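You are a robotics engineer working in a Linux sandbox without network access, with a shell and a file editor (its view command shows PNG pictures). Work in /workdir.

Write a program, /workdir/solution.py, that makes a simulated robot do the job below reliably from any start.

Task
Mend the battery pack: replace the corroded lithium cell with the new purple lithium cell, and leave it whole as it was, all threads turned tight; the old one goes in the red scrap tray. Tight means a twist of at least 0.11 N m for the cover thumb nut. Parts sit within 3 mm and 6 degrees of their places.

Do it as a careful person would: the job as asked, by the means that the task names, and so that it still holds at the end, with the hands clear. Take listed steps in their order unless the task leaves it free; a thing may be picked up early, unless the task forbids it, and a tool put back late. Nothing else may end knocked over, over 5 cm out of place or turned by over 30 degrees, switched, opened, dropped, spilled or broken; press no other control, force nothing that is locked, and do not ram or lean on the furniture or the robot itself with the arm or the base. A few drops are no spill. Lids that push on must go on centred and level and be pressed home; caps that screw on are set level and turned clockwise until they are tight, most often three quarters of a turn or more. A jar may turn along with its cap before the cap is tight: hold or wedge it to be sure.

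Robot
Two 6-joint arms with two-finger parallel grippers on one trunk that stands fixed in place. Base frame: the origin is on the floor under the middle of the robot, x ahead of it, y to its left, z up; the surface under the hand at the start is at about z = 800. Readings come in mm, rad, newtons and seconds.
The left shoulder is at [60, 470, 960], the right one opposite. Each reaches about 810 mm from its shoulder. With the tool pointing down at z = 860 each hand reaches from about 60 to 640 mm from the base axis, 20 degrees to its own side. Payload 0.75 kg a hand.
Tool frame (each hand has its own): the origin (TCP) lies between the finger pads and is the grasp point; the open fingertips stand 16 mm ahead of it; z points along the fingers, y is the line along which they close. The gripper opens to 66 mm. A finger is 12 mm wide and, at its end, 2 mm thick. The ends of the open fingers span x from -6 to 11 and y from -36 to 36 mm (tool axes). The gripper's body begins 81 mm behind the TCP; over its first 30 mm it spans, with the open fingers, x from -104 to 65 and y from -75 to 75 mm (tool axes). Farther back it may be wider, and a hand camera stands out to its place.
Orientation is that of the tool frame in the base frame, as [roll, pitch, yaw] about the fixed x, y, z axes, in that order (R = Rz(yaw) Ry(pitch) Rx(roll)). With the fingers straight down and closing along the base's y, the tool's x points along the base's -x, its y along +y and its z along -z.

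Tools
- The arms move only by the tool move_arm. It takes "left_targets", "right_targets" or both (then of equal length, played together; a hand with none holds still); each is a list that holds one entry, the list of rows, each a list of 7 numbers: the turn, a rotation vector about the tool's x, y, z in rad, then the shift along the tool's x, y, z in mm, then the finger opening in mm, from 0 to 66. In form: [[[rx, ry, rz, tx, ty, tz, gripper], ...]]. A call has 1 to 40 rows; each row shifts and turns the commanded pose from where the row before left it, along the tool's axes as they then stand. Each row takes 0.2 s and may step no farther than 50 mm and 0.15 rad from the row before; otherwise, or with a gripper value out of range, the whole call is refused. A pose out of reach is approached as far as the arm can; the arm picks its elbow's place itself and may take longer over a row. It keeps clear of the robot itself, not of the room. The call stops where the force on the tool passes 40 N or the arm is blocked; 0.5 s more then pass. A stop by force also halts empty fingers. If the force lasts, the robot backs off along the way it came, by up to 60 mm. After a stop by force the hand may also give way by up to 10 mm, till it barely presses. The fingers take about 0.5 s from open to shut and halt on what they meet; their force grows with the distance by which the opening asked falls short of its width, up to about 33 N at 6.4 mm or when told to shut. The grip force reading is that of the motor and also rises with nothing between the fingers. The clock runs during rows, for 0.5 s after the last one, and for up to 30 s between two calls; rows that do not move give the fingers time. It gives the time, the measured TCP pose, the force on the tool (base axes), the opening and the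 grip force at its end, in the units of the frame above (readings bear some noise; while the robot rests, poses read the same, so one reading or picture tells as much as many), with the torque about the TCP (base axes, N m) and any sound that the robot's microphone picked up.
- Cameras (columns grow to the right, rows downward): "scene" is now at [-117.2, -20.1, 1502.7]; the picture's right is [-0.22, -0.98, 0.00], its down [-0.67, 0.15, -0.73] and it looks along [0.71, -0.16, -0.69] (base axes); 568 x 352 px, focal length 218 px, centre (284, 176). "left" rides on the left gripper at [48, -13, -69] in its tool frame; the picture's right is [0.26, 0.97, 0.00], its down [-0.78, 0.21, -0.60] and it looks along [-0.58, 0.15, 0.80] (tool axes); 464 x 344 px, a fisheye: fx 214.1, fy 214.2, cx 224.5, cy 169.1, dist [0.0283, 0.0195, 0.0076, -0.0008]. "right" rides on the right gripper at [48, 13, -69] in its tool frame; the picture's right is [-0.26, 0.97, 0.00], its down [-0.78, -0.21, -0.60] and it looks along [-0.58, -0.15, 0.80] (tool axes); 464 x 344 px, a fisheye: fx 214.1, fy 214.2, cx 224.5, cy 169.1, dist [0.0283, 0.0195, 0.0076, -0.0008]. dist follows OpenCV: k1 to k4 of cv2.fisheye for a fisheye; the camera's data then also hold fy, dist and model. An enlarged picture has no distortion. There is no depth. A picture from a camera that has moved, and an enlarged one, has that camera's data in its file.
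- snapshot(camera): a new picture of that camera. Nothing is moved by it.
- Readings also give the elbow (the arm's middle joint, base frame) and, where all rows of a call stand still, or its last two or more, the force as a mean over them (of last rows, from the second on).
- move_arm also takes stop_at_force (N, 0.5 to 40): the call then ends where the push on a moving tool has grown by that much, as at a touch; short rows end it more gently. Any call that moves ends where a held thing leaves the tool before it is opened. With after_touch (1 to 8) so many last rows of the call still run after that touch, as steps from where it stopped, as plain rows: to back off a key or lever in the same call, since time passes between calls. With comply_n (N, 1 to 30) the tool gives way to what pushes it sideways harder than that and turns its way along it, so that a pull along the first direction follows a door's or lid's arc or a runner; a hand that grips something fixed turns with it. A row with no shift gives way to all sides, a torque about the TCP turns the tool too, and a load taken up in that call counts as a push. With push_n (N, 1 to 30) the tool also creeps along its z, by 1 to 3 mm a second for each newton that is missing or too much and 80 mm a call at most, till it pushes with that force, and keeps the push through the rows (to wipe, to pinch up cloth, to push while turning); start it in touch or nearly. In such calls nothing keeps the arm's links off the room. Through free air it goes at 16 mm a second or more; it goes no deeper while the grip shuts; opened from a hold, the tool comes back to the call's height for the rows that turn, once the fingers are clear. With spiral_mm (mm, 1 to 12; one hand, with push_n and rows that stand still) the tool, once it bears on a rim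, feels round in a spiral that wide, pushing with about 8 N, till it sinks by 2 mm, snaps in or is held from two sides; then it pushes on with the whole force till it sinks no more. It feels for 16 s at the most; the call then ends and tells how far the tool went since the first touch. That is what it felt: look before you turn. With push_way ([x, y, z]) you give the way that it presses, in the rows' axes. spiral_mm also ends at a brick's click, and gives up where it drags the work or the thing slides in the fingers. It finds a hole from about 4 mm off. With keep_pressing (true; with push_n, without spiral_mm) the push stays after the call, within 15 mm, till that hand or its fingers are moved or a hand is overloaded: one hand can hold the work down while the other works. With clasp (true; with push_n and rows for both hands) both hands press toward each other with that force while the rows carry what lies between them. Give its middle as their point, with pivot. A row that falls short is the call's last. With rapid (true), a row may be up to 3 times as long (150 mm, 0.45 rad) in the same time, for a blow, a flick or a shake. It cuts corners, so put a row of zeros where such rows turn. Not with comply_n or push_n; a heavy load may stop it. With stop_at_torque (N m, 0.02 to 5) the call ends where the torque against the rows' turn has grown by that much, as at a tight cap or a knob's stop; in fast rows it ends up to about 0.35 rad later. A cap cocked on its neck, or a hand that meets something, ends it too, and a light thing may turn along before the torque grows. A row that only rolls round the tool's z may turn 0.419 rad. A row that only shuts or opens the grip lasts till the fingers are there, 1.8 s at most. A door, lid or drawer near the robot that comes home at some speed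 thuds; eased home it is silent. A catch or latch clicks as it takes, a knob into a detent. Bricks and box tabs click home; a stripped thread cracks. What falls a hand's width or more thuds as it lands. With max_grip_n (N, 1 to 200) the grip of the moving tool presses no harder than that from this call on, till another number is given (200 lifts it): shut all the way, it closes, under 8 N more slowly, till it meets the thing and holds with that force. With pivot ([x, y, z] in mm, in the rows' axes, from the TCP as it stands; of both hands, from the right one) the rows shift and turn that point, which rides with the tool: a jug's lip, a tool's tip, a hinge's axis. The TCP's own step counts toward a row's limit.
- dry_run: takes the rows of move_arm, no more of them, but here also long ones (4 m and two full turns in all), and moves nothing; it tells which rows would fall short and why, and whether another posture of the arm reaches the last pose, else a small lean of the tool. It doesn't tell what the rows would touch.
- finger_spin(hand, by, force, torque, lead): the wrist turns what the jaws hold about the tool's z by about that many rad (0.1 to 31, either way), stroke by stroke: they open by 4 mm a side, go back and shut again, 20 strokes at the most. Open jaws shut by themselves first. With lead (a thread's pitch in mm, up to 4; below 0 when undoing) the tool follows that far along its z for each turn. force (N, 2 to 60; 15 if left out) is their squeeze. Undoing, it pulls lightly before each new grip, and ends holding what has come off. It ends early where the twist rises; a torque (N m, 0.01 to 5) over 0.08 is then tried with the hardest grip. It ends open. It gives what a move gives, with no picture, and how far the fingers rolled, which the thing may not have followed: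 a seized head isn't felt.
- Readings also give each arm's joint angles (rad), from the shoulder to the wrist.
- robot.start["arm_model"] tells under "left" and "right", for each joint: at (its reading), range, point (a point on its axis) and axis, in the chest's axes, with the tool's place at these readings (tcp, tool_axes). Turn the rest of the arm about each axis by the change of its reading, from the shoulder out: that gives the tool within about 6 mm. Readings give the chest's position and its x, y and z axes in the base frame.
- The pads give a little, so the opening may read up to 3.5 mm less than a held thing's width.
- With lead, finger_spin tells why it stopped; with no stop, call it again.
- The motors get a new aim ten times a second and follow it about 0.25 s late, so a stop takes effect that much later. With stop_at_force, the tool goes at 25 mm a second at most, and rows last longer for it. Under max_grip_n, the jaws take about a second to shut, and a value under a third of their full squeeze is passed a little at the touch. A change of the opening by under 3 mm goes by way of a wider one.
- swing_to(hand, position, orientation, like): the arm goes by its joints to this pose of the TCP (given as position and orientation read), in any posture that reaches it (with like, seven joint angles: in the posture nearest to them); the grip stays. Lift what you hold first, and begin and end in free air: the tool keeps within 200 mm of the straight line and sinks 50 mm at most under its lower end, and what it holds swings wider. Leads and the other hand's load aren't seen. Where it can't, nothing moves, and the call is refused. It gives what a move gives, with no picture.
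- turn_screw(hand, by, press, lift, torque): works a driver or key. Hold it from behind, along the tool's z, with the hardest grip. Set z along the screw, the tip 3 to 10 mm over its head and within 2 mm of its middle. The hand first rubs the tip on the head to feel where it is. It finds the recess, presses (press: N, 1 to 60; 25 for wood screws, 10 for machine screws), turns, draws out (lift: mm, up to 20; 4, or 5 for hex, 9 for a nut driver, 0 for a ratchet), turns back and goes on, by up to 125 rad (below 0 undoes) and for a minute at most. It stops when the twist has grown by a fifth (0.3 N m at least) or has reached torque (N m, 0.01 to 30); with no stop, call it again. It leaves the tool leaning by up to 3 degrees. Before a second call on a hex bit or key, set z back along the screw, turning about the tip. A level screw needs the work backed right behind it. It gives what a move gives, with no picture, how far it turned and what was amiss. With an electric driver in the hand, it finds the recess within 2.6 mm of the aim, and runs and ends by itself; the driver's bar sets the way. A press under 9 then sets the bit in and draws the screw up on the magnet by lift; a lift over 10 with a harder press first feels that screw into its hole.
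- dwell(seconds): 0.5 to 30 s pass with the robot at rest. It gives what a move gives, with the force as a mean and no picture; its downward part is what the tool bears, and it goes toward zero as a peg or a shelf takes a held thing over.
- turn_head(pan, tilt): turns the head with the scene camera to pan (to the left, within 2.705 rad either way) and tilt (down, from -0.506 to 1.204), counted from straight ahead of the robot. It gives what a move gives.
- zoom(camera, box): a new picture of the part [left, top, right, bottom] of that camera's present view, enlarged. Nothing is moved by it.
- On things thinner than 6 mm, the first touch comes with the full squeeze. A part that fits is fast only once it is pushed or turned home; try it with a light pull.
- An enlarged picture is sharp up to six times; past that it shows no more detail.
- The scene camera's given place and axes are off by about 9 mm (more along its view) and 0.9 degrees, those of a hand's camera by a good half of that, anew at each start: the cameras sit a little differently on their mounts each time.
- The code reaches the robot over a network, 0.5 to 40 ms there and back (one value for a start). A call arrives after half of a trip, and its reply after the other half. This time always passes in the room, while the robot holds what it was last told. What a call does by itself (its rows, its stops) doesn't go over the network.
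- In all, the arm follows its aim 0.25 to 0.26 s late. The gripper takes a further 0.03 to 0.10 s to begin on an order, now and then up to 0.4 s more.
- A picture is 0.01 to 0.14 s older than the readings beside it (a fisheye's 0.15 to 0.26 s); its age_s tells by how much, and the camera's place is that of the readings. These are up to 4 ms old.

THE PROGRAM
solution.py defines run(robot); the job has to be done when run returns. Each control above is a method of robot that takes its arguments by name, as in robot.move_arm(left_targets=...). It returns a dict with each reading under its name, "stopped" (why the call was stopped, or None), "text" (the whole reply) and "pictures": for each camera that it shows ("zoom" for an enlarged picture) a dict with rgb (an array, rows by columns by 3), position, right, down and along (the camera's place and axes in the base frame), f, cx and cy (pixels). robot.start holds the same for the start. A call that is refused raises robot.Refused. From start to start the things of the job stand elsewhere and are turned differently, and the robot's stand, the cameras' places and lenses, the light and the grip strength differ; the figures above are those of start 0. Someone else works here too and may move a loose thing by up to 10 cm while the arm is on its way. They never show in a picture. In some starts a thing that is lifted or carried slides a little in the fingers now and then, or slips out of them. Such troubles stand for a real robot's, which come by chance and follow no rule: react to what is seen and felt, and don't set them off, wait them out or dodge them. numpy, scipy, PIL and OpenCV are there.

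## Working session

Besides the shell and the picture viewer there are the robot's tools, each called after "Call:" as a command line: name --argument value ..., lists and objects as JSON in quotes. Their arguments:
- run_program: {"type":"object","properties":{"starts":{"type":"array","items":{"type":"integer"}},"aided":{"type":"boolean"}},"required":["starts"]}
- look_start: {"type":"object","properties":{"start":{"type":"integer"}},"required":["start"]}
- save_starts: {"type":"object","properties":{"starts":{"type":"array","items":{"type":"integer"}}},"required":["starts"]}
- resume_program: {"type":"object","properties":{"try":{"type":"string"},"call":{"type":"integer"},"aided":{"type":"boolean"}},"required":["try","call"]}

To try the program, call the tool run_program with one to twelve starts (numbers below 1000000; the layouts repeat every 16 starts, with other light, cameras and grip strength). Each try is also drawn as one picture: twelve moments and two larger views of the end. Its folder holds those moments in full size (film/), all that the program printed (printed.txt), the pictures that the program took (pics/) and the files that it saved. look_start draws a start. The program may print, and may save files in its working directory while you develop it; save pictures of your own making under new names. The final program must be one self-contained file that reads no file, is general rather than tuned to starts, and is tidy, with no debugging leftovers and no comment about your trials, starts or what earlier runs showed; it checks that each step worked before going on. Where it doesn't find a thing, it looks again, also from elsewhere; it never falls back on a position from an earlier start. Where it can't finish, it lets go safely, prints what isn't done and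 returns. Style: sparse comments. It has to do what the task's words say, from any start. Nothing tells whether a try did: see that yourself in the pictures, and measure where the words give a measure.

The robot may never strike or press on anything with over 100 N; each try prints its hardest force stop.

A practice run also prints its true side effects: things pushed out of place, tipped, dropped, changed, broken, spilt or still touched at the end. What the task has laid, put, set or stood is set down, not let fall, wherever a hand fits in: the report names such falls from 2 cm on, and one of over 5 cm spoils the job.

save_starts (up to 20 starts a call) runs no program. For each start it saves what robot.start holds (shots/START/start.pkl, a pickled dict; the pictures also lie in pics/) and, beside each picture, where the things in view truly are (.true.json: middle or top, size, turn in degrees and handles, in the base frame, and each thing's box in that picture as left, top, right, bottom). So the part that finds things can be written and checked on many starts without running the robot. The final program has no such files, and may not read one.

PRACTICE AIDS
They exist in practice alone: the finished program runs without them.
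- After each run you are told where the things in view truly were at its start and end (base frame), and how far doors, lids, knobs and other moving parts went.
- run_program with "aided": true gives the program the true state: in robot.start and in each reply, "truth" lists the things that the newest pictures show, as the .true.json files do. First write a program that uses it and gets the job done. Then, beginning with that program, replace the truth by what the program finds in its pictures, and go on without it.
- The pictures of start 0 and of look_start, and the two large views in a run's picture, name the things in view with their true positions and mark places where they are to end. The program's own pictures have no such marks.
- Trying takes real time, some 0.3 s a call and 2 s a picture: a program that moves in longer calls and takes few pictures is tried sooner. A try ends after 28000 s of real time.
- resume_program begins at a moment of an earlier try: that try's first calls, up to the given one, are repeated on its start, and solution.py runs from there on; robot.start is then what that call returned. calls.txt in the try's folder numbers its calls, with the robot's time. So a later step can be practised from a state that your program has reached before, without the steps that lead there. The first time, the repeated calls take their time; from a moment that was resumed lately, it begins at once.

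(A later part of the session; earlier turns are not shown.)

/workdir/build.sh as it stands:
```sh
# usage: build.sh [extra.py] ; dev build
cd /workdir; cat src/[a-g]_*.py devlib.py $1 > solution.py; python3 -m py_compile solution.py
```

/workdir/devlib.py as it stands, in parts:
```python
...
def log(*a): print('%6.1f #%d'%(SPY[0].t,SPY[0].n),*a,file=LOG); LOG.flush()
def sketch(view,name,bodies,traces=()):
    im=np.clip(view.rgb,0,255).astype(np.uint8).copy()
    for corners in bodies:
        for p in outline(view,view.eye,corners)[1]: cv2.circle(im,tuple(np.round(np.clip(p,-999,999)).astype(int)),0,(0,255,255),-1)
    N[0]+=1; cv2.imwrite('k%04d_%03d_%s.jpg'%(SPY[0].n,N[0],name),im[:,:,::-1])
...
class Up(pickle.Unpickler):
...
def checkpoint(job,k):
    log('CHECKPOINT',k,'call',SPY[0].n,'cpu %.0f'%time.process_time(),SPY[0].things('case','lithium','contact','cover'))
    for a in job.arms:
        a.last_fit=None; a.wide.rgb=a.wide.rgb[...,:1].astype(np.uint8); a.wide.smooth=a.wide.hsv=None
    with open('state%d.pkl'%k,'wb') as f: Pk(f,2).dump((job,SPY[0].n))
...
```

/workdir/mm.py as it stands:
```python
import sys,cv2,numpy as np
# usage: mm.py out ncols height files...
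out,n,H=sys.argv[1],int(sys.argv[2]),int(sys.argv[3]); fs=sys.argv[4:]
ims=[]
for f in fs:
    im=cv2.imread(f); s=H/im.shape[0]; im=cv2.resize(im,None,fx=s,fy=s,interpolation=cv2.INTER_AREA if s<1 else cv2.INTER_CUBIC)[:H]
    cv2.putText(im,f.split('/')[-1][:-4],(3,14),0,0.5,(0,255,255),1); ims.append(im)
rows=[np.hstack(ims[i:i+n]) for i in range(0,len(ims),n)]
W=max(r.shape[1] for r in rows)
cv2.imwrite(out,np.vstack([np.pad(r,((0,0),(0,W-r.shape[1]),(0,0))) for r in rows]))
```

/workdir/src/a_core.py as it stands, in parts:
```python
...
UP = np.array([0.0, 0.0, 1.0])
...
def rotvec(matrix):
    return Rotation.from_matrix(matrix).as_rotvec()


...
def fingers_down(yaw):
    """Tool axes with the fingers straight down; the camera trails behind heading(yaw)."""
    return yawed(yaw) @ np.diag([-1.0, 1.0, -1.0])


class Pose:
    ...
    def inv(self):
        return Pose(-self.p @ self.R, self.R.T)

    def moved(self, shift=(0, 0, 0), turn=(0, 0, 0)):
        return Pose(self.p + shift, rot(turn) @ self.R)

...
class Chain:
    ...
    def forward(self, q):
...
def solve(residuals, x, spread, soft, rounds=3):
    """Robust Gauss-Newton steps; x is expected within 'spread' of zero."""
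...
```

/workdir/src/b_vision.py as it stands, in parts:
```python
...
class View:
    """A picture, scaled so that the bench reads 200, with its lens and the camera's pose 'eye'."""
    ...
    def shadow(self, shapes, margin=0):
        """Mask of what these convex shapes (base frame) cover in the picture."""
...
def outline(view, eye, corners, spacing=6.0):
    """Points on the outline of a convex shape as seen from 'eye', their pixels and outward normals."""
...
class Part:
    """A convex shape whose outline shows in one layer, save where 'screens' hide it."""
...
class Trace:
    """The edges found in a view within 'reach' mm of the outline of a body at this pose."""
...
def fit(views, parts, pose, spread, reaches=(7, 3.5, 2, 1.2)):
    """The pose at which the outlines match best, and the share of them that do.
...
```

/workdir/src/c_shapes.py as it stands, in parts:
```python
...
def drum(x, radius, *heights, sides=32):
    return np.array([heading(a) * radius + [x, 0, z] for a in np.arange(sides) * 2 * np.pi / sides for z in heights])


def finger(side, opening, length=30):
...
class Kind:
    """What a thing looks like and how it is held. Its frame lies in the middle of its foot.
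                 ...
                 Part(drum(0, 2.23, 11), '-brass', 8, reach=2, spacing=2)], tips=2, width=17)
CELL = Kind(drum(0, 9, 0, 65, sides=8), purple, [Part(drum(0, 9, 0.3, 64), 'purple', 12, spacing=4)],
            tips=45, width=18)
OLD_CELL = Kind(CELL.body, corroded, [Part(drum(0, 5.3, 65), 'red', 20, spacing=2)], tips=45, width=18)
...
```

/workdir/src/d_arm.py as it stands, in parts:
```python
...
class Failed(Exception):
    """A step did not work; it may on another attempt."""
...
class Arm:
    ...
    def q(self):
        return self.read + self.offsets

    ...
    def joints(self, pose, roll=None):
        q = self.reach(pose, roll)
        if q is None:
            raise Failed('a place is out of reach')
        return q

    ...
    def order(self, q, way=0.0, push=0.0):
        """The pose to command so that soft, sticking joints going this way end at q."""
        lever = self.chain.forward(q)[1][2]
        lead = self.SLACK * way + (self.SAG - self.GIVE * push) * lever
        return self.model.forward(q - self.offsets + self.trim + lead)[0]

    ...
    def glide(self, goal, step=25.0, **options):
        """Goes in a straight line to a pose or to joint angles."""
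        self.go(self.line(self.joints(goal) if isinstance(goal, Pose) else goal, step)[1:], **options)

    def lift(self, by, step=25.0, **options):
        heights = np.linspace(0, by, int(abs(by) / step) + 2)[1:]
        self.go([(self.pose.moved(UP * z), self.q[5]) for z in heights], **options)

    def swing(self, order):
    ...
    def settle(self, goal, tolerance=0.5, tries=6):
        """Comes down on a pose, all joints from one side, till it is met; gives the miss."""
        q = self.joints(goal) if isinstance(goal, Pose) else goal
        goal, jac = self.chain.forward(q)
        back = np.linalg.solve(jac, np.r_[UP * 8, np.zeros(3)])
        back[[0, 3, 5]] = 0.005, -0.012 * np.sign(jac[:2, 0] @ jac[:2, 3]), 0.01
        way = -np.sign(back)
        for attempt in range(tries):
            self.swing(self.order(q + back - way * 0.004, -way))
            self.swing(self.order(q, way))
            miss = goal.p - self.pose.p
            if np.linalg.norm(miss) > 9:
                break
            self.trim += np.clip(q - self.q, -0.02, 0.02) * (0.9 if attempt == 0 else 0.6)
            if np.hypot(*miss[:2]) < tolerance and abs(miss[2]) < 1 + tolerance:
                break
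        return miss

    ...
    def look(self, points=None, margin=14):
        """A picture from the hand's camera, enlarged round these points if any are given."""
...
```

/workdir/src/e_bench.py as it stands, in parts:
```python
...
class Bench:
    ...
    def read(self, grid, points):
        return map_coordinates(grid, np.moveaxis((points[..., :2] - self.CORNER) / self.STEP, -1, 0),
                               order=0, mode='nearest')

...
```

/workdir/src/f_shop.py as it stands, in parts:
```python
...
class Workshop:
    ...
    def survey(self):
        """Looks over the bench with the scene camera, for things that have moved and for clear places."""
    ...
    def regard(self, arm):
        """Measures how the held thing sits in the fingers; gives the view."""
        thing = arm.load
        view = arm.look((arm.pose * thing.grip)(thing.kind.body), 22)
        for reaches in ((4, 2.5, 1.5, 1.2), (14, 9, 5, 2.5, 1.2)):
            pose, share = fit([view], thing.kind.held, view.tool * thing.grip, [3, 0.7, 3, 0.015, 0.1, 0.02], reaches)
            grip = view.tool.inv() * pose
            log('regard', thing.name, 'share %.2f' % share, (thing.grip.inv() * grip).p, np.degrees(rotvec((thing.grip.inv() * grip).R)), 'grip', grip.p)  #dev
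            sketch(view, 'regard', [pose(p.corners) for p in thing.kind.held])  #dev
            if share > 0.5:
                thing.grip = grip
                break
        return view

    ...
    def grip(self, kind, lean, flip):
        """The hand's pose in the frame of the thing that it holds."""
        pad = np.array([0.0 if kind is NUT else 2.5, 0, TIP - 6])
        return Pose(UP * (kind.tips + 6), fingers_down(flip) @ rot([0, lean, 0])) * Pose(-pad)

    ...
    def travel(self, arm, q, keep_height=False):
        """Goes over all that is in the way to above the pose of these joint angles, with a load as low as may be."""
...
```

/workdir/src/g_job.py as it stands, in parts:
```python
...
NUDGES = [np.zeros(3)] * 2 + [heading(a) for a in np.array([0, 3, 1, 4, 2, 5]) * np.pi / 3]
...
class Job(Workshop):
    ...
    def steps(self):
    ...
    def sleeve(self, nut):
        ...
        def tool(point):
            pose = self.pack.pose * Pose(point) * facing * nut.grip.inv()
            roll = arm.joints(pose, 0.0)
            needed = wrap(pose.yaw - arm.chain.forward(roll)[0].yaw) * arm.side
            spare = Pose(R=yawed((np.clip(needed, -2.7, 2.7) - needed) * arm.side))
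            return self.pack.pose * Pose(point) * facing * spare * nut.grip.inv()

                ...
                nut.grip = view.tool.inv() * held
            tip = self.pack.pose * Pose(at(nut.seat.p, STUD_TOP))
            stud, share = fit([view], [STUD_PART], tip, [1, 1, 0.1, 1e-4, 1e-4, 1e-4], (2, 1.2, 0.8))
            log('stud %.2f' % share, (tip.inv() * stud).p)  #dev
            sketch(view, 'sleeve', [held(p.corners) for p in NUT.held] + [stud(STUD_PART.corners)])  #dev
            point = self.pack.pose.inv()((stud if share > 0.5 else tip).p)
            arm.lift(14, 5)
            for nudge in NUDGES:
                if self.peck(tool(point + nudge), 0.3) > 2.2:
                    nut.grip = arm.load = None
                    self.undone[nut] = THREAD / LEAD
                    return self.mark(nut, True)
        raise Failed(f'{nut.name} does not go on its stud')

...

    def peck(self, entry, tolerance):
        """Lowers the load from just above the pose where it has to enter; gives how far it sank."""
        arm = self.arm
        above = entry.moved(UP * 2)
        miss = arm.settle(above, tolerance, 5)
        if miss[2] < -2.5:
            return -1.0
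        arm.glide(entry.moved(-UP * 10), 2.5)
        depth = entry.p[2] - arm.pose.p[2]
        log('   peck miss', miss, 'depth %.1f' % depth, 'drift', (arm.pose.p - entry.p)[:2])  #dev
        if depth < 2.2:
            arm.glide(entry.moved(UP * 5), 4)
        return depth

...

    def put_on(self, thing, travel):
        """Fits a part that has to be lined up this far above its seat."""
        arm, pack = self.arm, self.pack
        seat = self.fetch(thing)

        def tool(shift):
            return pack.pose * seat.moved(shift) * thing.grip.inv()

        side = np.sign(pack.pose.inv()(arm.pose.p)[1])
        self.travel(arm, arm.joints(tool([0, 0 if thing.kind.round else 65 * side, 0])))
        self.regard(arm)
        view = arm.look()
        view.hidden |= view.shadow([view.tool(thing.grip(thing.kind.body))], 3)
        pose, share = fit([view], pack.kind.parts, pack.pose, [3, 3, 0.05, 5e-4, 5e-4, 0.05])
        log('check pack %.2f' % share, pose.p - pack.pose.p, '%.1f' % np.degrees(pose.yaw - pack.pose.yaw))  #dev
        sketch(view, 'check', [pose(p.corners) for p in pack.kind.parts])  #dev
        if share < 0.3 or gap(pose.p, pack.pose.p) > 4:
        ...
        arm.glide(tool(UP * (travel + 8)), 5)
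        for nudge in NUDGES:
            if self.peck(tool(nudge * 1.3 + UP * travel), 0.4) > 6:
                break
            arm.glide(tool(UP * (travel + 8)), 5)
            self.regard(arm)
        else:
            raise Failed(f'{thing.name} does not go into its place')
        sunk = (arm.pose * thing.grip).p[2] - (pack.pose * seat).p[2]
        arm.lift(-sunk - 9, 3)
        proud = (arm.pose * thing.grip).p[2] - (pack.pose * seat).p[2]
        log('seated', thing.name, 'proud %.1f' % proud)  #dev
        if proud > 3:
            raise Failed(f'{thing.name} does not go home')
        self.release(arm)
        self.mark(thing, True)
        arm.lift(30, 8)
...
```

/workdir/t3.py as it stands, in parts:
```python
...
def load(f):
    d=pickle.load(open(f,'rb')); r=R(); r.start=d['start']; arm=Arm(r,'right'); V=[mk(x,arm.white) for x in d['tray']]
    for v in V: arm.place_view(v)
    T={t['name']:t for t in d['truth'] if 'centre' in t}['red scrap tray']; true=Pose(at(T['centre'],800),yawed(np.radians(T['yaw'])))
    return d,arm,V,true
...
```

View /tmp/m.png

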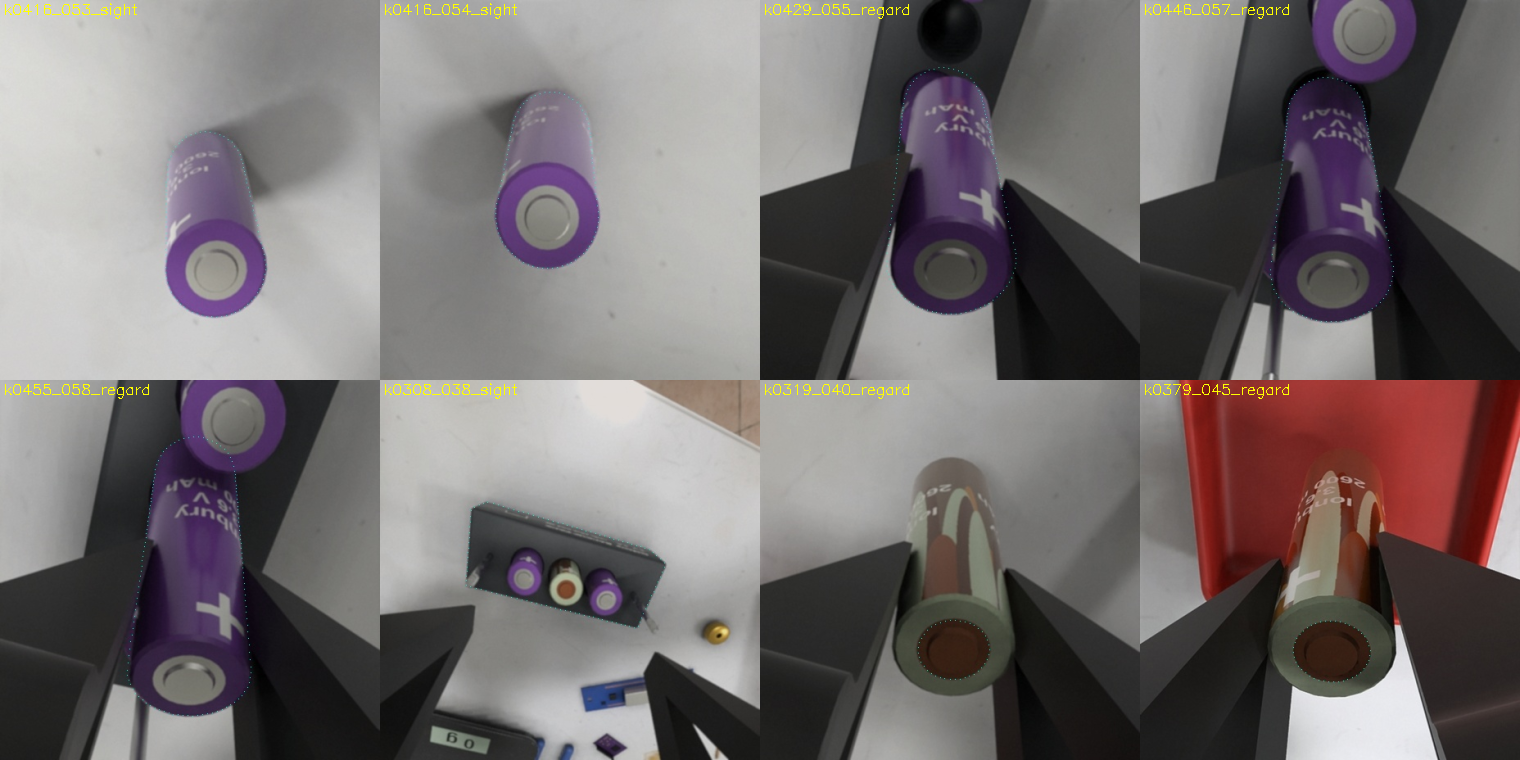

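```bash
cd /workdir/runs/020_start28; sed -n '/CHECKPOINT 3/,/CHECKPOINT 5/p' log.txt | grep -v shows | cut -c1-200; python3 ../../mm.py /tmp/m.png 3 420 k0267_032_regard.jpg k0293_036_regard.jpg k0134_014_regard.jpg k0282_034_sight.jpg k0431_056_check.jpg k0130_013_watch.jpg; sed -n 258,270p calls.txt | cut -c1-200
```

```text
 314.6 #246 CHECKPOINT 3 call 246 cpu 6 [('tery case', [322.0, 172.0, 849.0], -85.0, 0), ('hium cell', [413.0, 71.0, 832.0], 27.0, 0), ('ery cover', [322.0, 172.0, 865.0], -85.0, 0), ('thumb nut', [33
 314.6 #246 == taking off the cover 0
 319.7 #249 survey the pack [299.  171.7 799.1] yaw 93.7 the scrap tray [299.1 -86.2 800. ] yaw 26.2 the new cell [387.4  75.4 800. ] yaw 1.1 thumb nut 1 [311.8 316.7 800. ] yaw -22.9 thumb nut 2 [263
 328.1 #256 sight left the pack [298.9 171.7 798.8] yaw 93.7 share 0.87 moved [-0.14  0.04 -0.23]
 334.4 #260 grasp the cover miss [ 0.16 -0.34  0.32] q [ 0.88  0.27  1.84 -0.    1.03 -0.62] lean 0.00
 345.2 #267 regard the cover share 1.00 [ 1.07  0.06 -4.95] [ 0.3  -0.9   0.15] grip [ 2.05 -0.06 42.45]
 347.6 #269 put the cover [312. 420. 800.] yaw -150.0 height -0.5
 350.5 #272 CHECKPOINT 4 call 272 cpu 6 [('tery case', [322.0, 172.0, 849.0], -85.0, 0), ('hium cell', [413.0, 71.0, 832.0], 27.0, 0), ('ery cover', [331.0, 420.0, 823.0], 31.0, 0), ('thumb nut', [333
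 350.5 #272 == taking off the contact board 0
 353.8 #275 survey the pack [298.9 171.7 798.8] yaw 93.7 the scrap tray [299.1 -86.2 800. ] yaw 26.2 the new cell [387.4  75.4 800. ] yaw 1.1 the cover [312.9 420.2 800. ] yaw -150.2 thumb nut 1 [311.
 362.2 #282 sight left the pack [298.4 171.4 798.8] yaw 93.7 share 0.84 moved [-0.46 -0.33 -0.03]
 368.4 #286 grasp the contact board miss [-0.4  -0.2  -0.58] q [ 0.88  0.25  1.82  0.    1.06 -0.63] lean 0.01
 376.7 #293 regard the contact board share 1.00 [ 0.88 -0.2  -3.43] [ 0.1  -0.97  0.1 ] grip [ 2.25  0.2  24.41]
 379.3 #295 put the contact board [392. 284. 800.] yaw 120.0 height -0.9
 382.3 #298 CHECKPOINT 5 call 298 cpu 7 [('tery case', [321.0, 173.0, 849.0], -85.0, 0), ('hium cell', [413.0, 71.0, 832.0], 27.0, 0), ('act board', [414.0, 285.0, 807.0], -58.0, 0), ('ery cover', [33
258 332.8 s move_arm
259 333.6 s swing_to
260 334.4 s swing_to
261 335.1 s move_arm
262 336.6 s move_arm
263 339.8 s move_arm
264 340.5 s move_arm
265 344.5 s move_arm
266 345.2 s move_arm
267 345.3 s zoom
268 346.1 s move_arm
269 347.6 s move_arm
270 348.4 s move_arm
```

View /tmp/m.png

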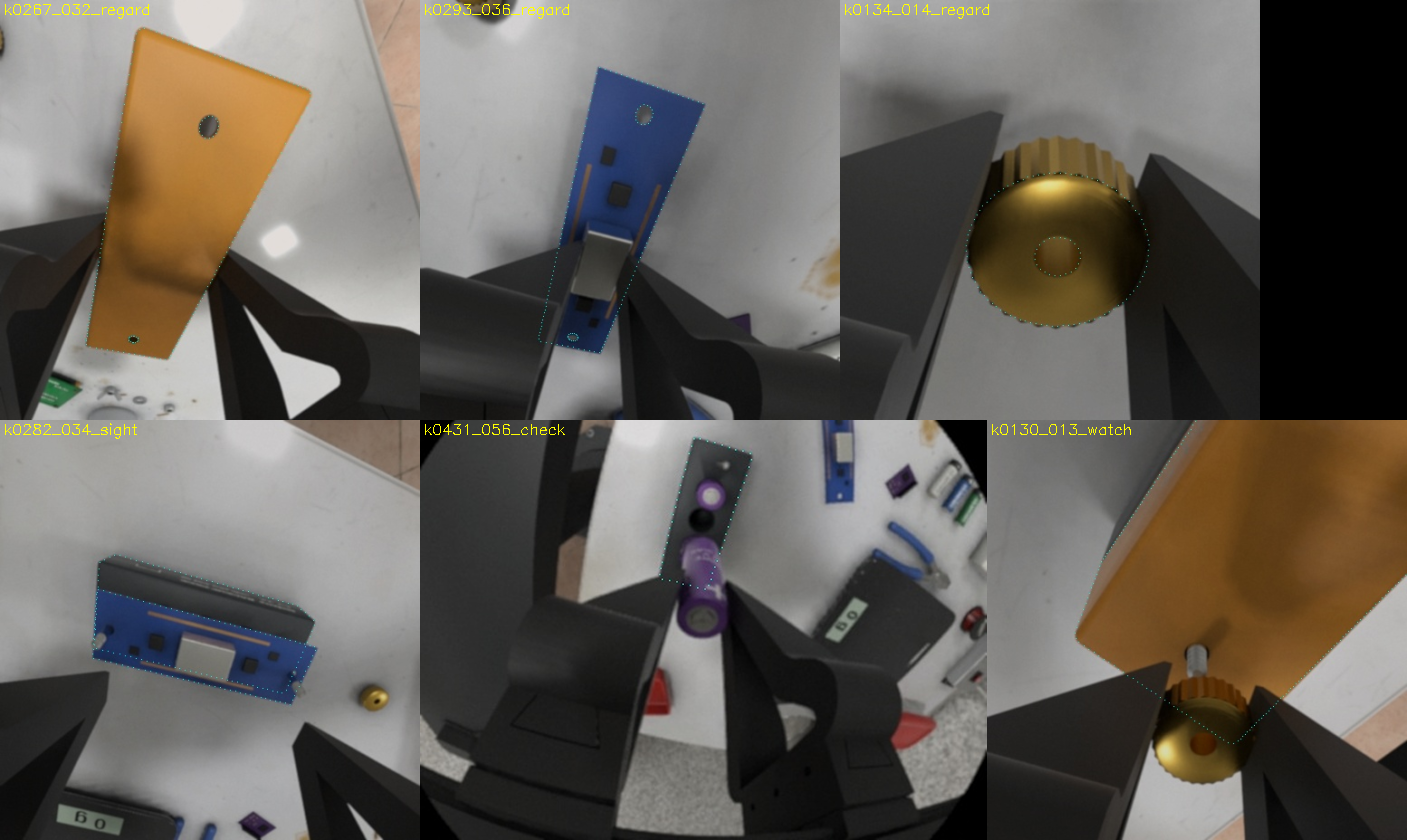

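```bash
cd /workdir; ls runs/020_start28/pics | sed -n '95,135p' | tr '\n' ' '; cat runs/020_start28/pics/$(ls runs/020_start28/pics | grep json | sed -n 60p); cat t3.py | head -30; grep -n "regard thumb" runs/020_start28/log.txt
```

```text
340_zoom.json 340_zoom.png 344_zoom.json 344_zoom.png 347_zoom.json 347_zoom.png 359_zoom.json 359_zoom.png 368_zoom.json 368_zoom.png 373_zoom.json 373_zoom.png 376_zoom.json 376_zoom.png 379_zoom.json 379_zoom.png 382_zoom.json 382_zoom.png 386_zoom.json 386_zoom.png 389_zoom.json 389_zoom.png 394_zoom.json 394_zoom.png 398_zoom.json 398_zoom.png 402_zoom.json 402_zoom.png 405_zoom.json 405_zoom.png 422_zoom.json 422_zoom.png 432_zoom.json 432_zoom.png 435_zoom.json 435_zoom.png 440_zoom.json 440_zoom.png 443_zoom.json 443_zoom.png 446_zoom.json {"position": [291.3, -166.2, 1029.1], "right": [-0.5858, 0.8105, 0.0008], "down": [0.6518, 0.4705, 0.5947], "along": [0.4816, 0.3489, -0.8039], "f": 285.9, "cx": 182.6, "cy": 364.2, "age_s": 0.235}from t1 import *
import sys
exec(open('src/d_arm.py').read())
class R: pass
def sketch(view,bodies,traces=()):
    im=np.clip(view.rgb,0,255).astype(np.uint8).copy()
    im[view.hidden>0]=im[view.hidden>0]//2+np.array([0,0,60],np.uint8)
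    for corners in bodies:
        for p in outline(view,view.eye,corners)[1]: cv2.circle(im,tuple(np.round(np.clip(p,-999,999)).astype(int)),0,(0,255,255),-1)
    for t in traces:
        for p in t.found: cv2.circle(im,tuple(np.round(p).astype(int)),0,(255,255,0),-1)
    return im[:,:,::-1]
def load(f):
    d=pickle.load(open(f,'rb')); r=R(); r.start=d['start']; arm=Arm(r,'right'); V=[mk(x,arm.white) for x in d['tray']]
    for v in V: arm.place_view(v)
    T={t['name']:t for t in d['truth'] if 'centre' in t}['red scrap tray']; true=Pose(at(T['centre'],800),yawed(np.radians(T['yaw'])))
    return d,arm,V,true
if __name__=='__main__':
  for f in sorted(glob.glob('runs/01[89]_*/data.pkl')):
    d,arm,V,true=load(f); t0=time.time()
    p=arm.calibrate(V,TRAY,true.moved([15,-15,0],[0,0,.05])); x,m,A,B=arm.last_fit
    print(f[5:16],arm.calibrated,p.p-true.p,np.degrees(arm.offsets),x[6:9],'%.2f %.1f'%((abs(m)<1).sum()/sum(t.expected for t in A+B),time.time()-t0),np.degrees(x[9:12]),arm.white)
    if f[14:16]=='31': cv2.imwrite('pics/a.png',np.hstack([sketch(V[k],[p(TRAY.parts[0].corners)],[A[k],B[k]]) for k in (0,2,5)]))
37: 168.8 #134 regard thumb nut 1 share 0.53 [-0.85 -0.06  2.59] [-0.14  1.42  0.05] grip [ 0.85 -0.06 15.91]
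71: 309.0 #241 regard thumb nut 2 share 0.50 [-2.21 -0.06  1.6 ] [-0.01  2.37  0.03] grip [ 2.21 -0.06 16.9 ]
72: 309.0 #241 regard thumb nut 2 share 0.49 [-2.23 -0.06  1.62] [-0.02  2.43  0.03] grip [ 2.23 -0.06 16.88]
```

```bash
cd /workdir; cat > off.py <<'EOF'
# offline helpers: load a run's checkpoint and its pictures
import os,sys,glob,json,pickle,time
_cwd=os.getcwd(); os.chdir('/tmp')
exec(''.join(open(f).read() for f in sorted(glob.glob('/workdir/src/[a-g]_*.py')))+open('/workdir/devlib.py').read())
os.chdir(_cwd)
class _S: t=0; n=0
SPY[0]=_S()
def state(run,k): return Up(open('/workdir/runs/%s/state%d.pkl'%(run,k),'rb')).load()[0]
def pic(run,sk):
    ref=cv2.imread(glob.glob('/workdir/runs/%s/%s*.jpg'%(run,sk))[0],0).astype(float); best=(-1,None)
    for f in glob.glob('/workdir/runs/%s/pics/*.png'%run):
        im=cv2.imread(f,0)
        if im.shape==ref.shape: best=max(best,(np.corrcoef(im.ravel()[::7],ref.ravel()[::7])[0,1],f))
    d=json.load(open(best[1][:-4]+'.json')); d['rgb']=cv2.imread(best[1])[:,:,::-1].copy(); return d
def inhand(arm,d,opening):
    v=View(d,arm.white); v.tool=Pose(); v.eye=arm.mount; v.opening=opening
    v.hidden=v.shadow([finger(s,opening,70) for s in (1,-1)],4); return v
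def draw(view,bodies,traces=()):
    im=np.clip(view.rgb,0,255).astype(np.uint8).copy()
    im[view.hidden>0]=im[view.hidden>0]//2+np.array([0,0,60],np.uint8)
    for corners in bodies:
        for p in outline(view,view.eye,corners)[1]: cv2.circle(im,tuple(np.round(p).astype(int)),0,(0,255,255),-1)
    for t in traces:
        for p in t.found: cv2.circle(im,tuple(np.round(p).astype(int)),1,(255,255,0),-1)
    return im[:,:,::-1]
EOF
cat > /tmp/a.py <<'EOF'
exec(open('/workdir/off.py').read())
job=state('020_start28',6); arm=job.arms[0]
g0=Pose([1.8,0,59.6],fingers_down(0))
ims=[]
for sk in ('k0429','k0446','k0455','k0596'):
    v=inhand(arm,pic('020_start28',sk),17.5)
    for r in (5.3,5.5,5.7):
      for R in (8.9,):
        parts=[Part(drum(0,r,64.3),'-purple',10,spacing=3),Part(drum(0,R,63.8),'purple',10,keep=lambda p:p[:,0]>0,spacing=3)]
        p,s=fit([v],parts[:1],g0,[3,0.7,4,1e-3,1e-3,1e-3],(4,2.5,1.5,1))
        p2,s2=fit([v],parts[1:],p,[3,0.7,4,1e-3,1e-3,1e-3],(1.5,1))
        print(sk,r,p.p,s,p2.p,s2)
    ims.append(draw(v,[p(q.corners) for q in parts]+[p(drum(0,9,0.3))],[Trace(v,parts,p,1)]))
cv2.imwrite('/tmp/m.png',np.hstack(ims))
EOF
python3 /tmp/a.py
```

```text
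k0429 5.3 [ 3.94 -0.83 55.  ] 1.0 [ 4.09 -0.78 55.37] 0.9615384615384616
k0429 5.5 [ 2.24 -0.3  57.52] 1.0 [ 2.38 -0.25 57.52] 1.0
k0429 5.7 [ 0.54  0.22 60.04] 1.0 [ 0.69  0.29 59.67] 1.0
k0446 5.3 [ 2.86 -0.08 55.46] 1.0 [ 2.85 -0.12 56.14] 1.0
k0446 5.5 [ 1.11  0.48 58.01] 0.9830508474576272 [ 1.06  0.43 58.38] 1.0
k0446 5.7 [-0.6   1.04 60.5 ] 0.9830508474576272 [-0.68  0.99 60.55] 1.0
k0455 5.3 [ 4.35  0.2  60.65] 0.15151515151515152 [ 5.34 -0.02 62.55] 0.23076923076923078
k0455 5.5 [ 4.16  0.17 60.64] 0.13432835820895522 [ 5.27  0.04 62.44] 0.2222222222222222
k0455 5.7 [ 4.    0.17 60.54] 0.15625 [ 5.26  0.08 62.31] 0.18518518518518517
k0596 5.3 [ 4.42 -0.24 55.07] 1.0 [ 4.25 -0.28 55.78] 1.0
k0596 5.5 [ 2.73  0.32 57.6 ] 0.9841269841269841 [ 2.52  0.26 57.99] 1.0
k0596 5.7 [ 1.07  0.88 60.1 ] 1.0 [ 0.83  0.81 60.14] 1.0
```

View /tmp/m.png

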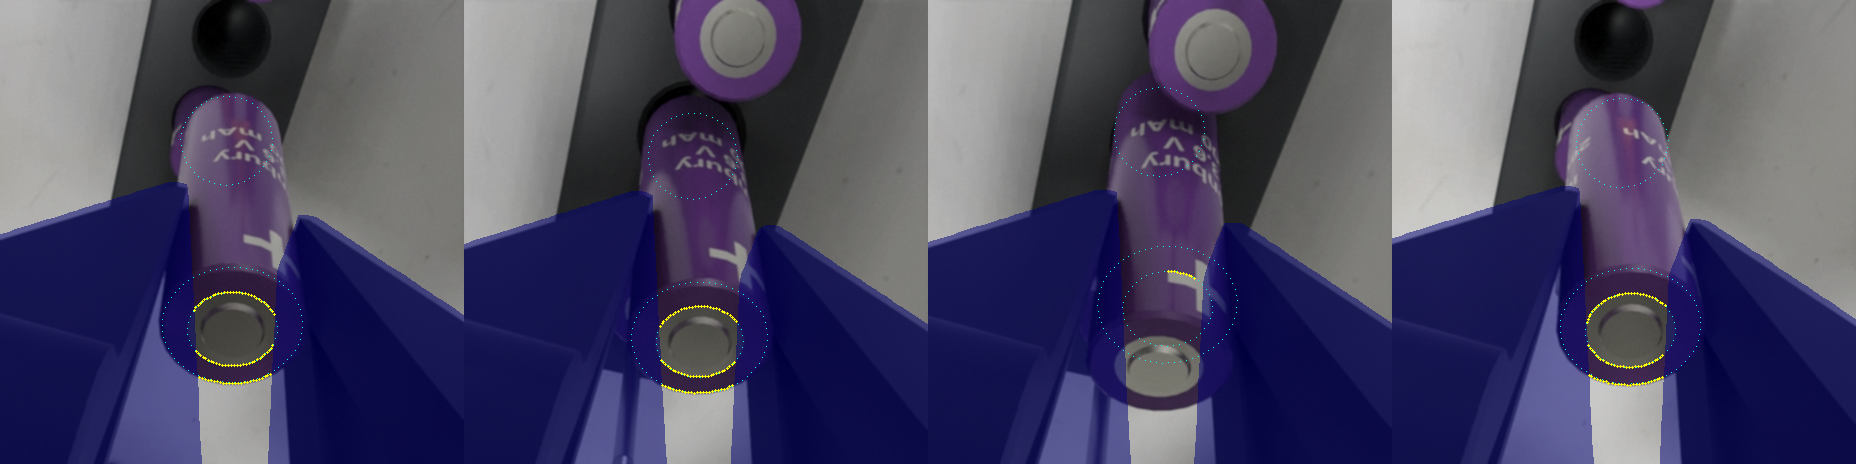

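```bash
cd /workdir; python3 - <<'EOF'
import re
def sub(f,a,b):
    s=open(f).read(); assert s.count(a)==1,(f,a,s.count(a)); open(f,'w').write(s.replace(a,b))
sub('src/c_shapes.py',"""CELL = Kind(drum(0, 9, 0, 65, sides=8), purple, [Part(drum(0, 9, 0.3, 64), 'purple', 12, spacing=4)],
            tips=45, width=18)""","""TERMINAL_PART = Part(drum(0, 5.55, 64.3), '-purple', 10, reach=3, spacing=3)
CELL = Kind(drum(0, 9, 0, 65, sides=8), purple, [Part(drum(0, 9, 0.3, 64), 'purple', 6, spacing=4), TERMINAL_PART],
            held=[Part(drum(0, 9, 0.3, 64), 'purple', 6, keep=lambda p: abs(p[:, 2] - 47) > 15, spacing=4),
                  TERMINAL_PART], tips=45, width=18)""")
sub('src/d_arm.py',"""        way = -np.sign(back)
""","""        way, trim = -np.sign(back), self.trim
""")
sub('src/d_arm.py',"""            if np.linalg.norm(miss) > 9:
                break
            self.trim += np""","""            if np.linalg.norm(miss) > 9 or attempt and miss[2] < -2:
                self.trim = trim
                break
            self.trim = self.trim + np""")
sub('src/f_shop.py',"""        for reaches in ((4, 2.5, 1.5, 1.2), (14, 9, 5, 2.5, 1.2)):
            pose, share = fit([view], thing.kind.held, view.tool * thing.grip, [3, 0.7, 3, 0.015, 0.1, 0.02], reaches)
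""","""        if thing.kind.round:
            view.hidden[:] = 0
        for reaches in ((4, 2.5, 1.5, 1.2), (14, 9, 5, 2.5, 1.2)):
            pose, share = fit([view], thing.kind.held, view.tool * thing.grip, [3, 1, 3, 0.02, 0.1, 0.02], reaches)
""")
s=open('src/g_job.py').read()
a=s.index("        side = np.sign(pack.pose.inv()(arm.pose.p)[1])"); b=s.index("        sunk = (arm.pose * thing.grip)")
s=s[:a]+"""        beside = [0, 65 * np.sign(pack.pose.inv()(arm.pose.p)[1]), 0]
        for nudge in NUDGES:
            self.travel(arm, arm.joints(tool(beside)))
            self.regard(arm)
            self.check_pack()
            self.travel(arm, arm.joints(tool([0, 0, 0])))
            arm.glide(tool(UP * (travel + 10)), 5)
            if self.peck(tool(nudge * 1.3 + UP * travel), 0.4, 7) > 4:
                break
            arm.lift(8, 4)
        else:
            raise Failed(f'{thing.name} does not go into its place')
"""+s[b:]
s=s.replace('''    def put_on(self, thing, travel):''','''    def check_pack(self):
        """Measures the pack again from beside it, past the load."""
        arm, pack = self.arm, self.pack
        view = arm.look(pack.pose(pack.kind.body), 25)
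        view.hidden |= view.shadow([view.tool(arm.load.grip(arm.load.kind.body))], 3)
        pose, share = fit([view], pack.kind.parts, pack.pose, [3, 3, 0.05, 5e-4, 5e-4, 0.05])
        log('check pack %.2f' % share, pose.p - pack.pose.p, '%.1f' % np.degrees(pose.yaw - pack.pose.yaw))  #dev
        sketch(view, 'check', [pose(p.corners) for p in pack.kind.parts])  #dev
        if share < 0.4:
            raise Failed('the pack is not where it was')
        pack.pose = pose

    def put_on(self, thing, travel):''')
s=s.replace("def peck(self, entry, tolerance):","def peck(self, entry, tolerance, stroke):").replace("arm.glide(entry.moved(-UP * 10), 2.5)","arm.glide(entry.moved(-UP * stroke), 2.5)").replace("self.peck(tool(point + nudge), 0.3) > 2.2","self.peck(tool(point + nudge), 0.3, 8) > 2.2")
s=s.replace("        if miss[2] < -2.5:\n            return -1.0","        if miss[2] < -2:\n            log('   peck blocked', miss)  #dev\n            return -1.0")
open('src/g_job.py','w').write(s)
EOF
cat > /tmp/x.py <<'EOF'
RESUME=('020_start28',6)
def main(job,k):
    for i,(n,a) in list(enumerate(job.steps()))[6:9]:
        checkpoint(job,i); log('==',n); a()
    checkpoint(job,9)
EOF
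sh build.sh /tmp/x.py; sed -n 397,402p runs/020_start28/calls.txt
```

```text
397 495.4 s move_arm
398 496.1 s move_arm
399 496.2 s zoom
400 497.0 s move_arm
401 502.1 s move_arm
402 502.2 s zoom
```

Call:
resume_program --try "020_start28" --call 399 --aided true

```text
start 28: the program crashed; ended at 603 s after 91 calls; force stops 0; side effects: none; picture: runs/021_start28/film.png
truly, at the start (base frame, mm): battery case middle [322.0, 161.0, 849.0], turned -95.0 degrees; purple lithium cell middle [413.0, 71.0, 832.0], turned 27.0 degrees; orange battery cover middle [322.0, 161.0, 865.0], turned -95.0 degrees; cover thumb nut middle [326.0, 208.0, 894.0], turned -95.0 degrees; cover thumb nut middle [318.0, 114.0, 894.0], turned -95.0 degrees; red scrap tray top [319.0, -94.0, 804.0], turned 25.0 degrees; red scrap tray middle [319.0, -94.0, 812.0], turned 25.0 degrees; parts scale tare button middle [524.0, 75.0, 819.0], slid to -0.0 (shut 0.0, open 2.0); steel parts dish middle [570.0, -100.0, 821.0], turned -90.0 degrees; purple spare board middle [495.0, 295.0, 804.0], turned -113.0 degrees; silver rechargeable cell middle [540.0, 330.0, 807.0], turned 169.0 degrees; circuit board with a cold joint middle [550.0, 470.0, 806.0], turned -84.0 degrees; wing nut middle [508.0, 535.0, 807.0], turned -50.0 degrees; blue rechargeable cell middle [570.0, 330.0, 807.0], turned 174.0 degrees; large washer middle [503.0, 575.0, 801.0], turned -10.0 degrees; parts scale middle [610.0, 130.0, 809.0], turned -90.0 degrees
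truly, at the end (base frame, mm): battery case middle [320.0, 174.0, 849.0], turned -85.0 degrees; purple lithium cell middle [318.0, 197.0, 838.0], turned -84.0 degrees; purple lithium cell middle [321.0, 174.0, 838.0], turned -16.0 degrees; purple lithium cell middle [322.0, 150.0, 838.0], turned -85.0 degrees; blue contact board middle [414.0, 285.0, 807.0], turned -58.0 degrees; orange battery cover middle [331.0, 420.0, 823.0], turned 31.0 degrees; cover thumb nut middle [333.0, 316.0, 805.0], turned 137.0 degrees; cover thumb nut middle [288.0, 22.0, 805.0], turned 136.0 degrees; corroded lithium cell middle [319.0, -92.0, 836.0], turned -19.0 degrees; red scrap tray top [319.0, -93.0, 804.0], turned 25.0 degrees; purple spare board middle [495.0, 295.0, 804.0], turned -113.0 degrees; silver rechargeable cell middle [540.0, 330.0, 807.0], turned 169.0 degrees; blue rechargeable cell middle [570.0, 330.0, 807.0], turned 174.0 degrees; green rechargeable cell middle [600.0, 330.0, 807.0], turned 180.0 degrees; parts scale tare button middle [524.0, 75.0, 819.0], slid to -0.0 (shut 0.0, open 2.0); flux pen middle [604.0, 387.0, 807.0], turned -97.0 degrees
truly, parts that move: parts scale tare button slides from 0 (shut) to 2 (open) mm: -0 at the start, -0 to -0 on the way, -0 at the end; top drawer unit drawer slides from 0 (shut) to 455 (open) mm: 0 at the start, 0 to 0 on the way, 0 at the end
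Traceback (most recent call last):
  File "solution.py", line 1530, in run
    job,robot.n=Up(open('/workdir/runs/%s/state%d.pkl'%RESUME,'rb')).load(); main(job,RESUME[1])
                                                                             ~~~~^^^^^^^^^^^^^^^
  File "solution.py", line 1538, in main
    checkpoint(job,i); log('==',n); a()
                                    ~^^
  File "solution.py", line 1410, in put_on
    seat = self.fetch(thing)
  File "solution.py", line 1391, in fetch
    self.grasp(arm, thing, source, grip)
    ~~~~~~~~~~^^^^^^^^^^^^^^^^^^^^^^^^^^
  File "solution.py", line 1041, in grasp
    self.hold(arm, thing, source)
    ~~~~~~~~~^^^^^^^^^^^^^^^^^^^^
  File "solution.py", line 1046, in hold
    raise Failed(f'the fingers did not close on {thing.name}')
<run_path>.Failed: the fingers did not close on the contact board
```

```bash
cd /workdir/runs/021_start28; grep -v shows log.txt | cut -c1-200 | head -30; ls k*; python3 ../../mm.py /tmp/m.png 3 400 k*regard.jpg k*check.jpg $(ls k*sight.jpg | tail -4)
```

```text
 496.2 #399 CHECKPOINT 6 call 399 cpu 1 [('tery case', [320.0, 174.0, 849.0], -85.0, 0), ('hium cell', [413.0, 71.0, 832.0], 27.0, 0), ('ery cover', [331.0, 420.0, 823.0], 31.0, 0), ('thumb nut', [333
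 496.2 #399 == putting in the new cell
 502.2 #402 survey the pack [298.1 171.8 798.6] yaw 93.6 the scrap tray [300.  -85.5 799.4] yaw 24.6 the new cell [387.4  75.4 800. ] yaw 1.1 the cover [312.9 420.2 800. ] yaw -150.2 the contact board
 510.6 #409 sight left the pack [296.8 173.3 798.7] yaw 94.2 share 0.82 moved [-1.24  1.51  0.12]
 518.2 #416 sight left the new cell [388.5  68.5 799. ] yaw 3.7 share 0.93 moved [ 1.08 -6.86 -1.03]
 524.5 #420 grasp the new cell miss [-0.33 -0.62 -1.23] q [0.87 0.73 1.12 0.01 1.29 0.15] lean 0.01
 532.0 #428 regard the new cell share 0.93 [ 0.28 -0.28  0.39] [-0.65  0.22 -0.34] grip [ 0.91 -0.28 61.2 ]
 532.8 #430 check pack 0.58 [-0.03  1.1  -0.01] -0.0
 548.5 #444    peck miss [-0.19 -0.32 -0.26] depth 1.1 drift [ 0.34 -3.14]
 554.5 #450 regard the new cell share 0.97 [-4.66  0.14  0.23] [0.09 5.58 0.2 ] grip [ 5.56 -0.1  60.97]
 555.3 #452 check pack 0.67 [0.04 0.08 0.  ] 0.0
 568.1 #463    peck miss [-0.12 -0.15 -0.2 ] depth 6.7 drift [ 0.65 -2.02]
 571.3 #464 seated the new cell proud -1.1
 574.4 #467 CHECKPOINT 7 call 467 cpu 2 [('tery case', [320.0, 174.0, 849.0], -85.0, 0), ('hium cell', [318.0, 197.0, 838.0], -84.0, 0), ('hium cell', [321.0, 174.0, 838.0], -16.0, 0), ('hium cell', [
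 574.4 #467 == putting back the contact board
 578.9 #470 survey the pack [296.8 174.5 798.7] yaw 94.2 the scrap tray [300.  -85.5 799.4] yaw 24.6 the cover [312.9 420.2 800. ] yaw -150.2 the contact board [392.7 284.  800. ] yaw 120.4 the corrod
 587.3 #477 sight left the pack [296.6 173.3 798.3] yaw 94.1 share 0.81 moved [-0.18 -1.16 -0.46]
 594.6 #484 sight left the contact board [404.1 263.7 799.1] yaw 120.3 share 0.59 moved [ 11.4  -20.25  -0.86]
 601.5 #488 grasp the contact board miss [ 0.24 -0.1   0.24] q [ 0.54  0.44  1.8   0.    0.9  -0.51] lean 0.00
 603.1 #490 Traceback (most recent call last):
  File "solution.py", line 1530, in run
    job,robot.n=Up(open('/workdir/runs/%s/state%d.pkl'%RESUME,'rb')).load(); main(job,RESUME[1])
                                                                             ~~~~^^^^^^^^^^^^^^^
  File "solution.py", line 1538, in main
    checkpoint(job,i); log('==',n); a()
                                    ~^^
  File "solution.py", line 1410, in put_on
    seat = self.fetch(thing)
  File "solution.py", line 1391, in fetch
    self.grasp(arm, thing, source, grip)
k0402_001_survey.jpg
k0409_002_sight.jpg
k0409_003_sight.jpg
k0416_004_sight.jpg
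k0416_005_sight.jpg
k0428_006_regard.jpg
k0430_007_check.jpg
k0450_008_regard.jpg
k0452_009_check.jpg
k0470_010_survey.jpg
k0477_011_sight.jpg
k0477_012_sight.jpg
k0484_013_sight.jpg
k0484_014_sight.jpg
```

View /tmp/m.png

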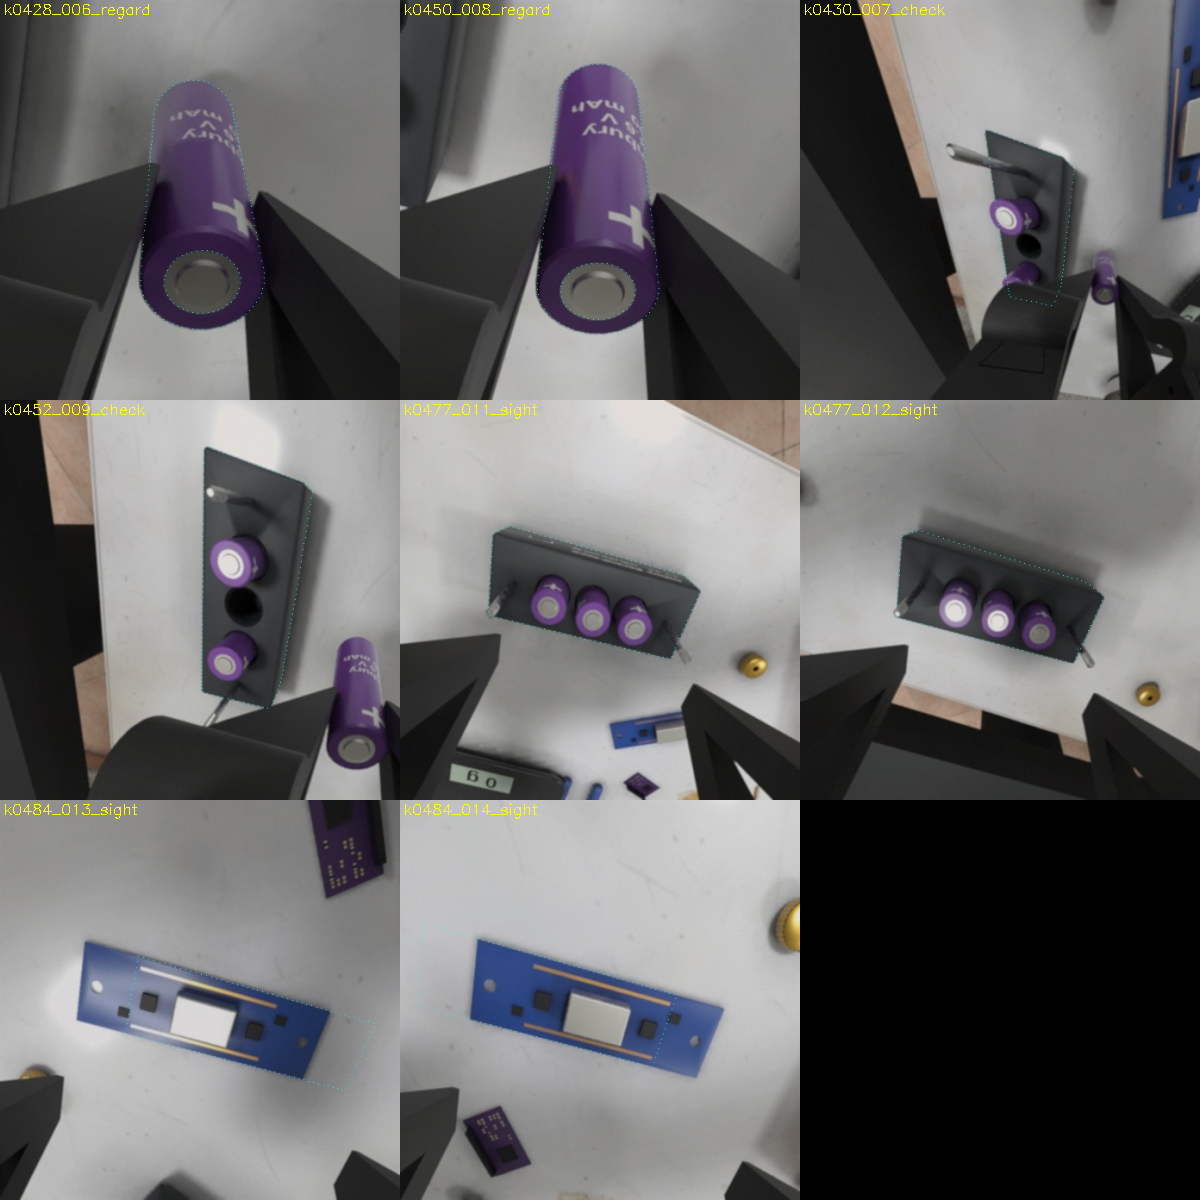

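```bash
cd /workdir; cat > /tmp/x.py <<'EOF'
RESUME=('020_start28',6)
def main(job,k):
    arm=job.arm; job.survey()
    for place in ([297,173,930],[390,280,900],[400,70,900]):
        goal=Pose(place,fingers_down(-1.5))
        job.travel(arm,arm.joints(goal))
        for mode in range(6):
            miss=arm.settle(goal,0.4,5); p0=arm.pose.p
            if mode%3==0: arm.glide(goal.moved(-UP*9),2.5)
            elif mode%3==1:
                q=arm.joints(goal); jac=arm.chain.forward(q)[1]
                back=np.linalg.solve(jac,np.r_[UP*8,np.zeros(3)]); back[[0,3,5]]=0.005,-0.012*np.sign(jac[:2,0]@jac[:2,3]),0.01
                arm.swing(arm.order(arm.joints(goal.moved(-UP*9)),-np.sign(back)))
            else:
                out=[]
                for z in (3,6,9):
                    arm.glide(goal.moved(-UP*z),3); out.append(arm.pose.p-p0)
                log('     ',*out)
            log(place,mode%3,miss,arm.pose.p-p0,np.degrees(rotvec(arm.pose.R@goal.R.T)))
            arm.lift(12,4)
EOF
sh build.sh /tmp/x.py
```

```text
(no output)
```

Call:
resume_program --try "020_start28" --call 399

```text
start 28: the program ran to its end; ended at 629 s after 139 calls; force stops 0; side effects: none; picture: runs/022_start28/film.png
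truly, at the start (base frame, mm): battery case middle [322.0, 161.0, 849.0], turned -95.0 degrees; purple lithium cell middle [413.0, 71.0, 832.0], turned 27.0 degrees; orange battery cover middle [322.0, 161.0, 865.0], turned -95.0 degrees; cover thumb nut middle [326.0, 208.0, 894.0], turned -95.0 degrees; cover thumb nut middle [318.0, 114.0, 894.0], turned -95.0 degrees; red scrap tray top [319.0, -94.0, 804.0], turned 25.0 degrees; red scrap tray middle [319.0, -94.0, 812.0], turned 25.0 degrees; parts scale tare button middle [524.0, 75.0, 819.0], slid to -0.0 (shut 0.0, open 2.0); steel parts dish middle [570.0, -100.0, 821.0], turned -90.0 degrees; purple spare board middle [495.0, 295.0, 804.0], turned -113.0 degrees; silver rechargeable cell middle [540.0, 330.0, 807.0], turned 169.0 degrees; circuit board with a cold joint middle [550.0, 470.0, 806.0], turned -84.0 degrees; wing nut middle [508.0, 535.0, 807.0], turned -50.0 degrees; blue rechargeable cell middle [570.0, 330.0, 807.0], turned 174.0 degrees; large washer middle [503.0, 575.0, 801.0], turned -10.0 degrees; parts scale middle [610.0, 130.0, 809.0], turned -90.0 degrees
truly, at the end (base frame, mm): battery case middle [320.0, 174.0, 849.0], turned -85.0 degrees; purple lithium cell middle [317.0, 198.0, 838.0], turned -85.0 degrees; purple lithium cell middle [413.0, 71.0, 832.0], turned 27.0 degrees; purple lithium cell middle [322.0, 150.0, 838.0], turned -85.0 degrees; blue contact board middle [414.0, 285.0, 807.0], turned -58.0 degrees; orange battery cover middle [331.0, 420.0, 823.0], turned 31.0 degrees; cover thumb nut middle [333.0, 316.0, 805.0], turned 137.0 degrees; cover thumb nut middle [288.0, 22.0, 805.0], turned 136.0 degrees; corroded lithium cell middle [319.0, -92.0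, 836.0], turned -19.0 degrees; red scrap tray top [319.0, -93.0, 804.0], turned 25.0 degrees; parts scale tare button middle [524.0, 75.0, 819.0], slid to -0.0 (shut 0.0, open 2.0); parts scale middle [610.0, 130.0, 809.0], turned -90.0 degrees; red scrap tray middle [319.0, -93.0, 812.0], turned 25.0 degrees; pliers middle [581.0, 229.0, 807.0], turned 2.0 degrees; steel parts dish middle [570.0, -100.0, 821.0], turned -90.0 degrees; purple spare board middle [495.0, 295.0, 804.0], turned -113.0 degrees
truly, parts that move: parts scale tare button slides from 0 (shut) to 2 (open) mm: -0 at the start, -0 to -0 on the way, -0 at the end
```

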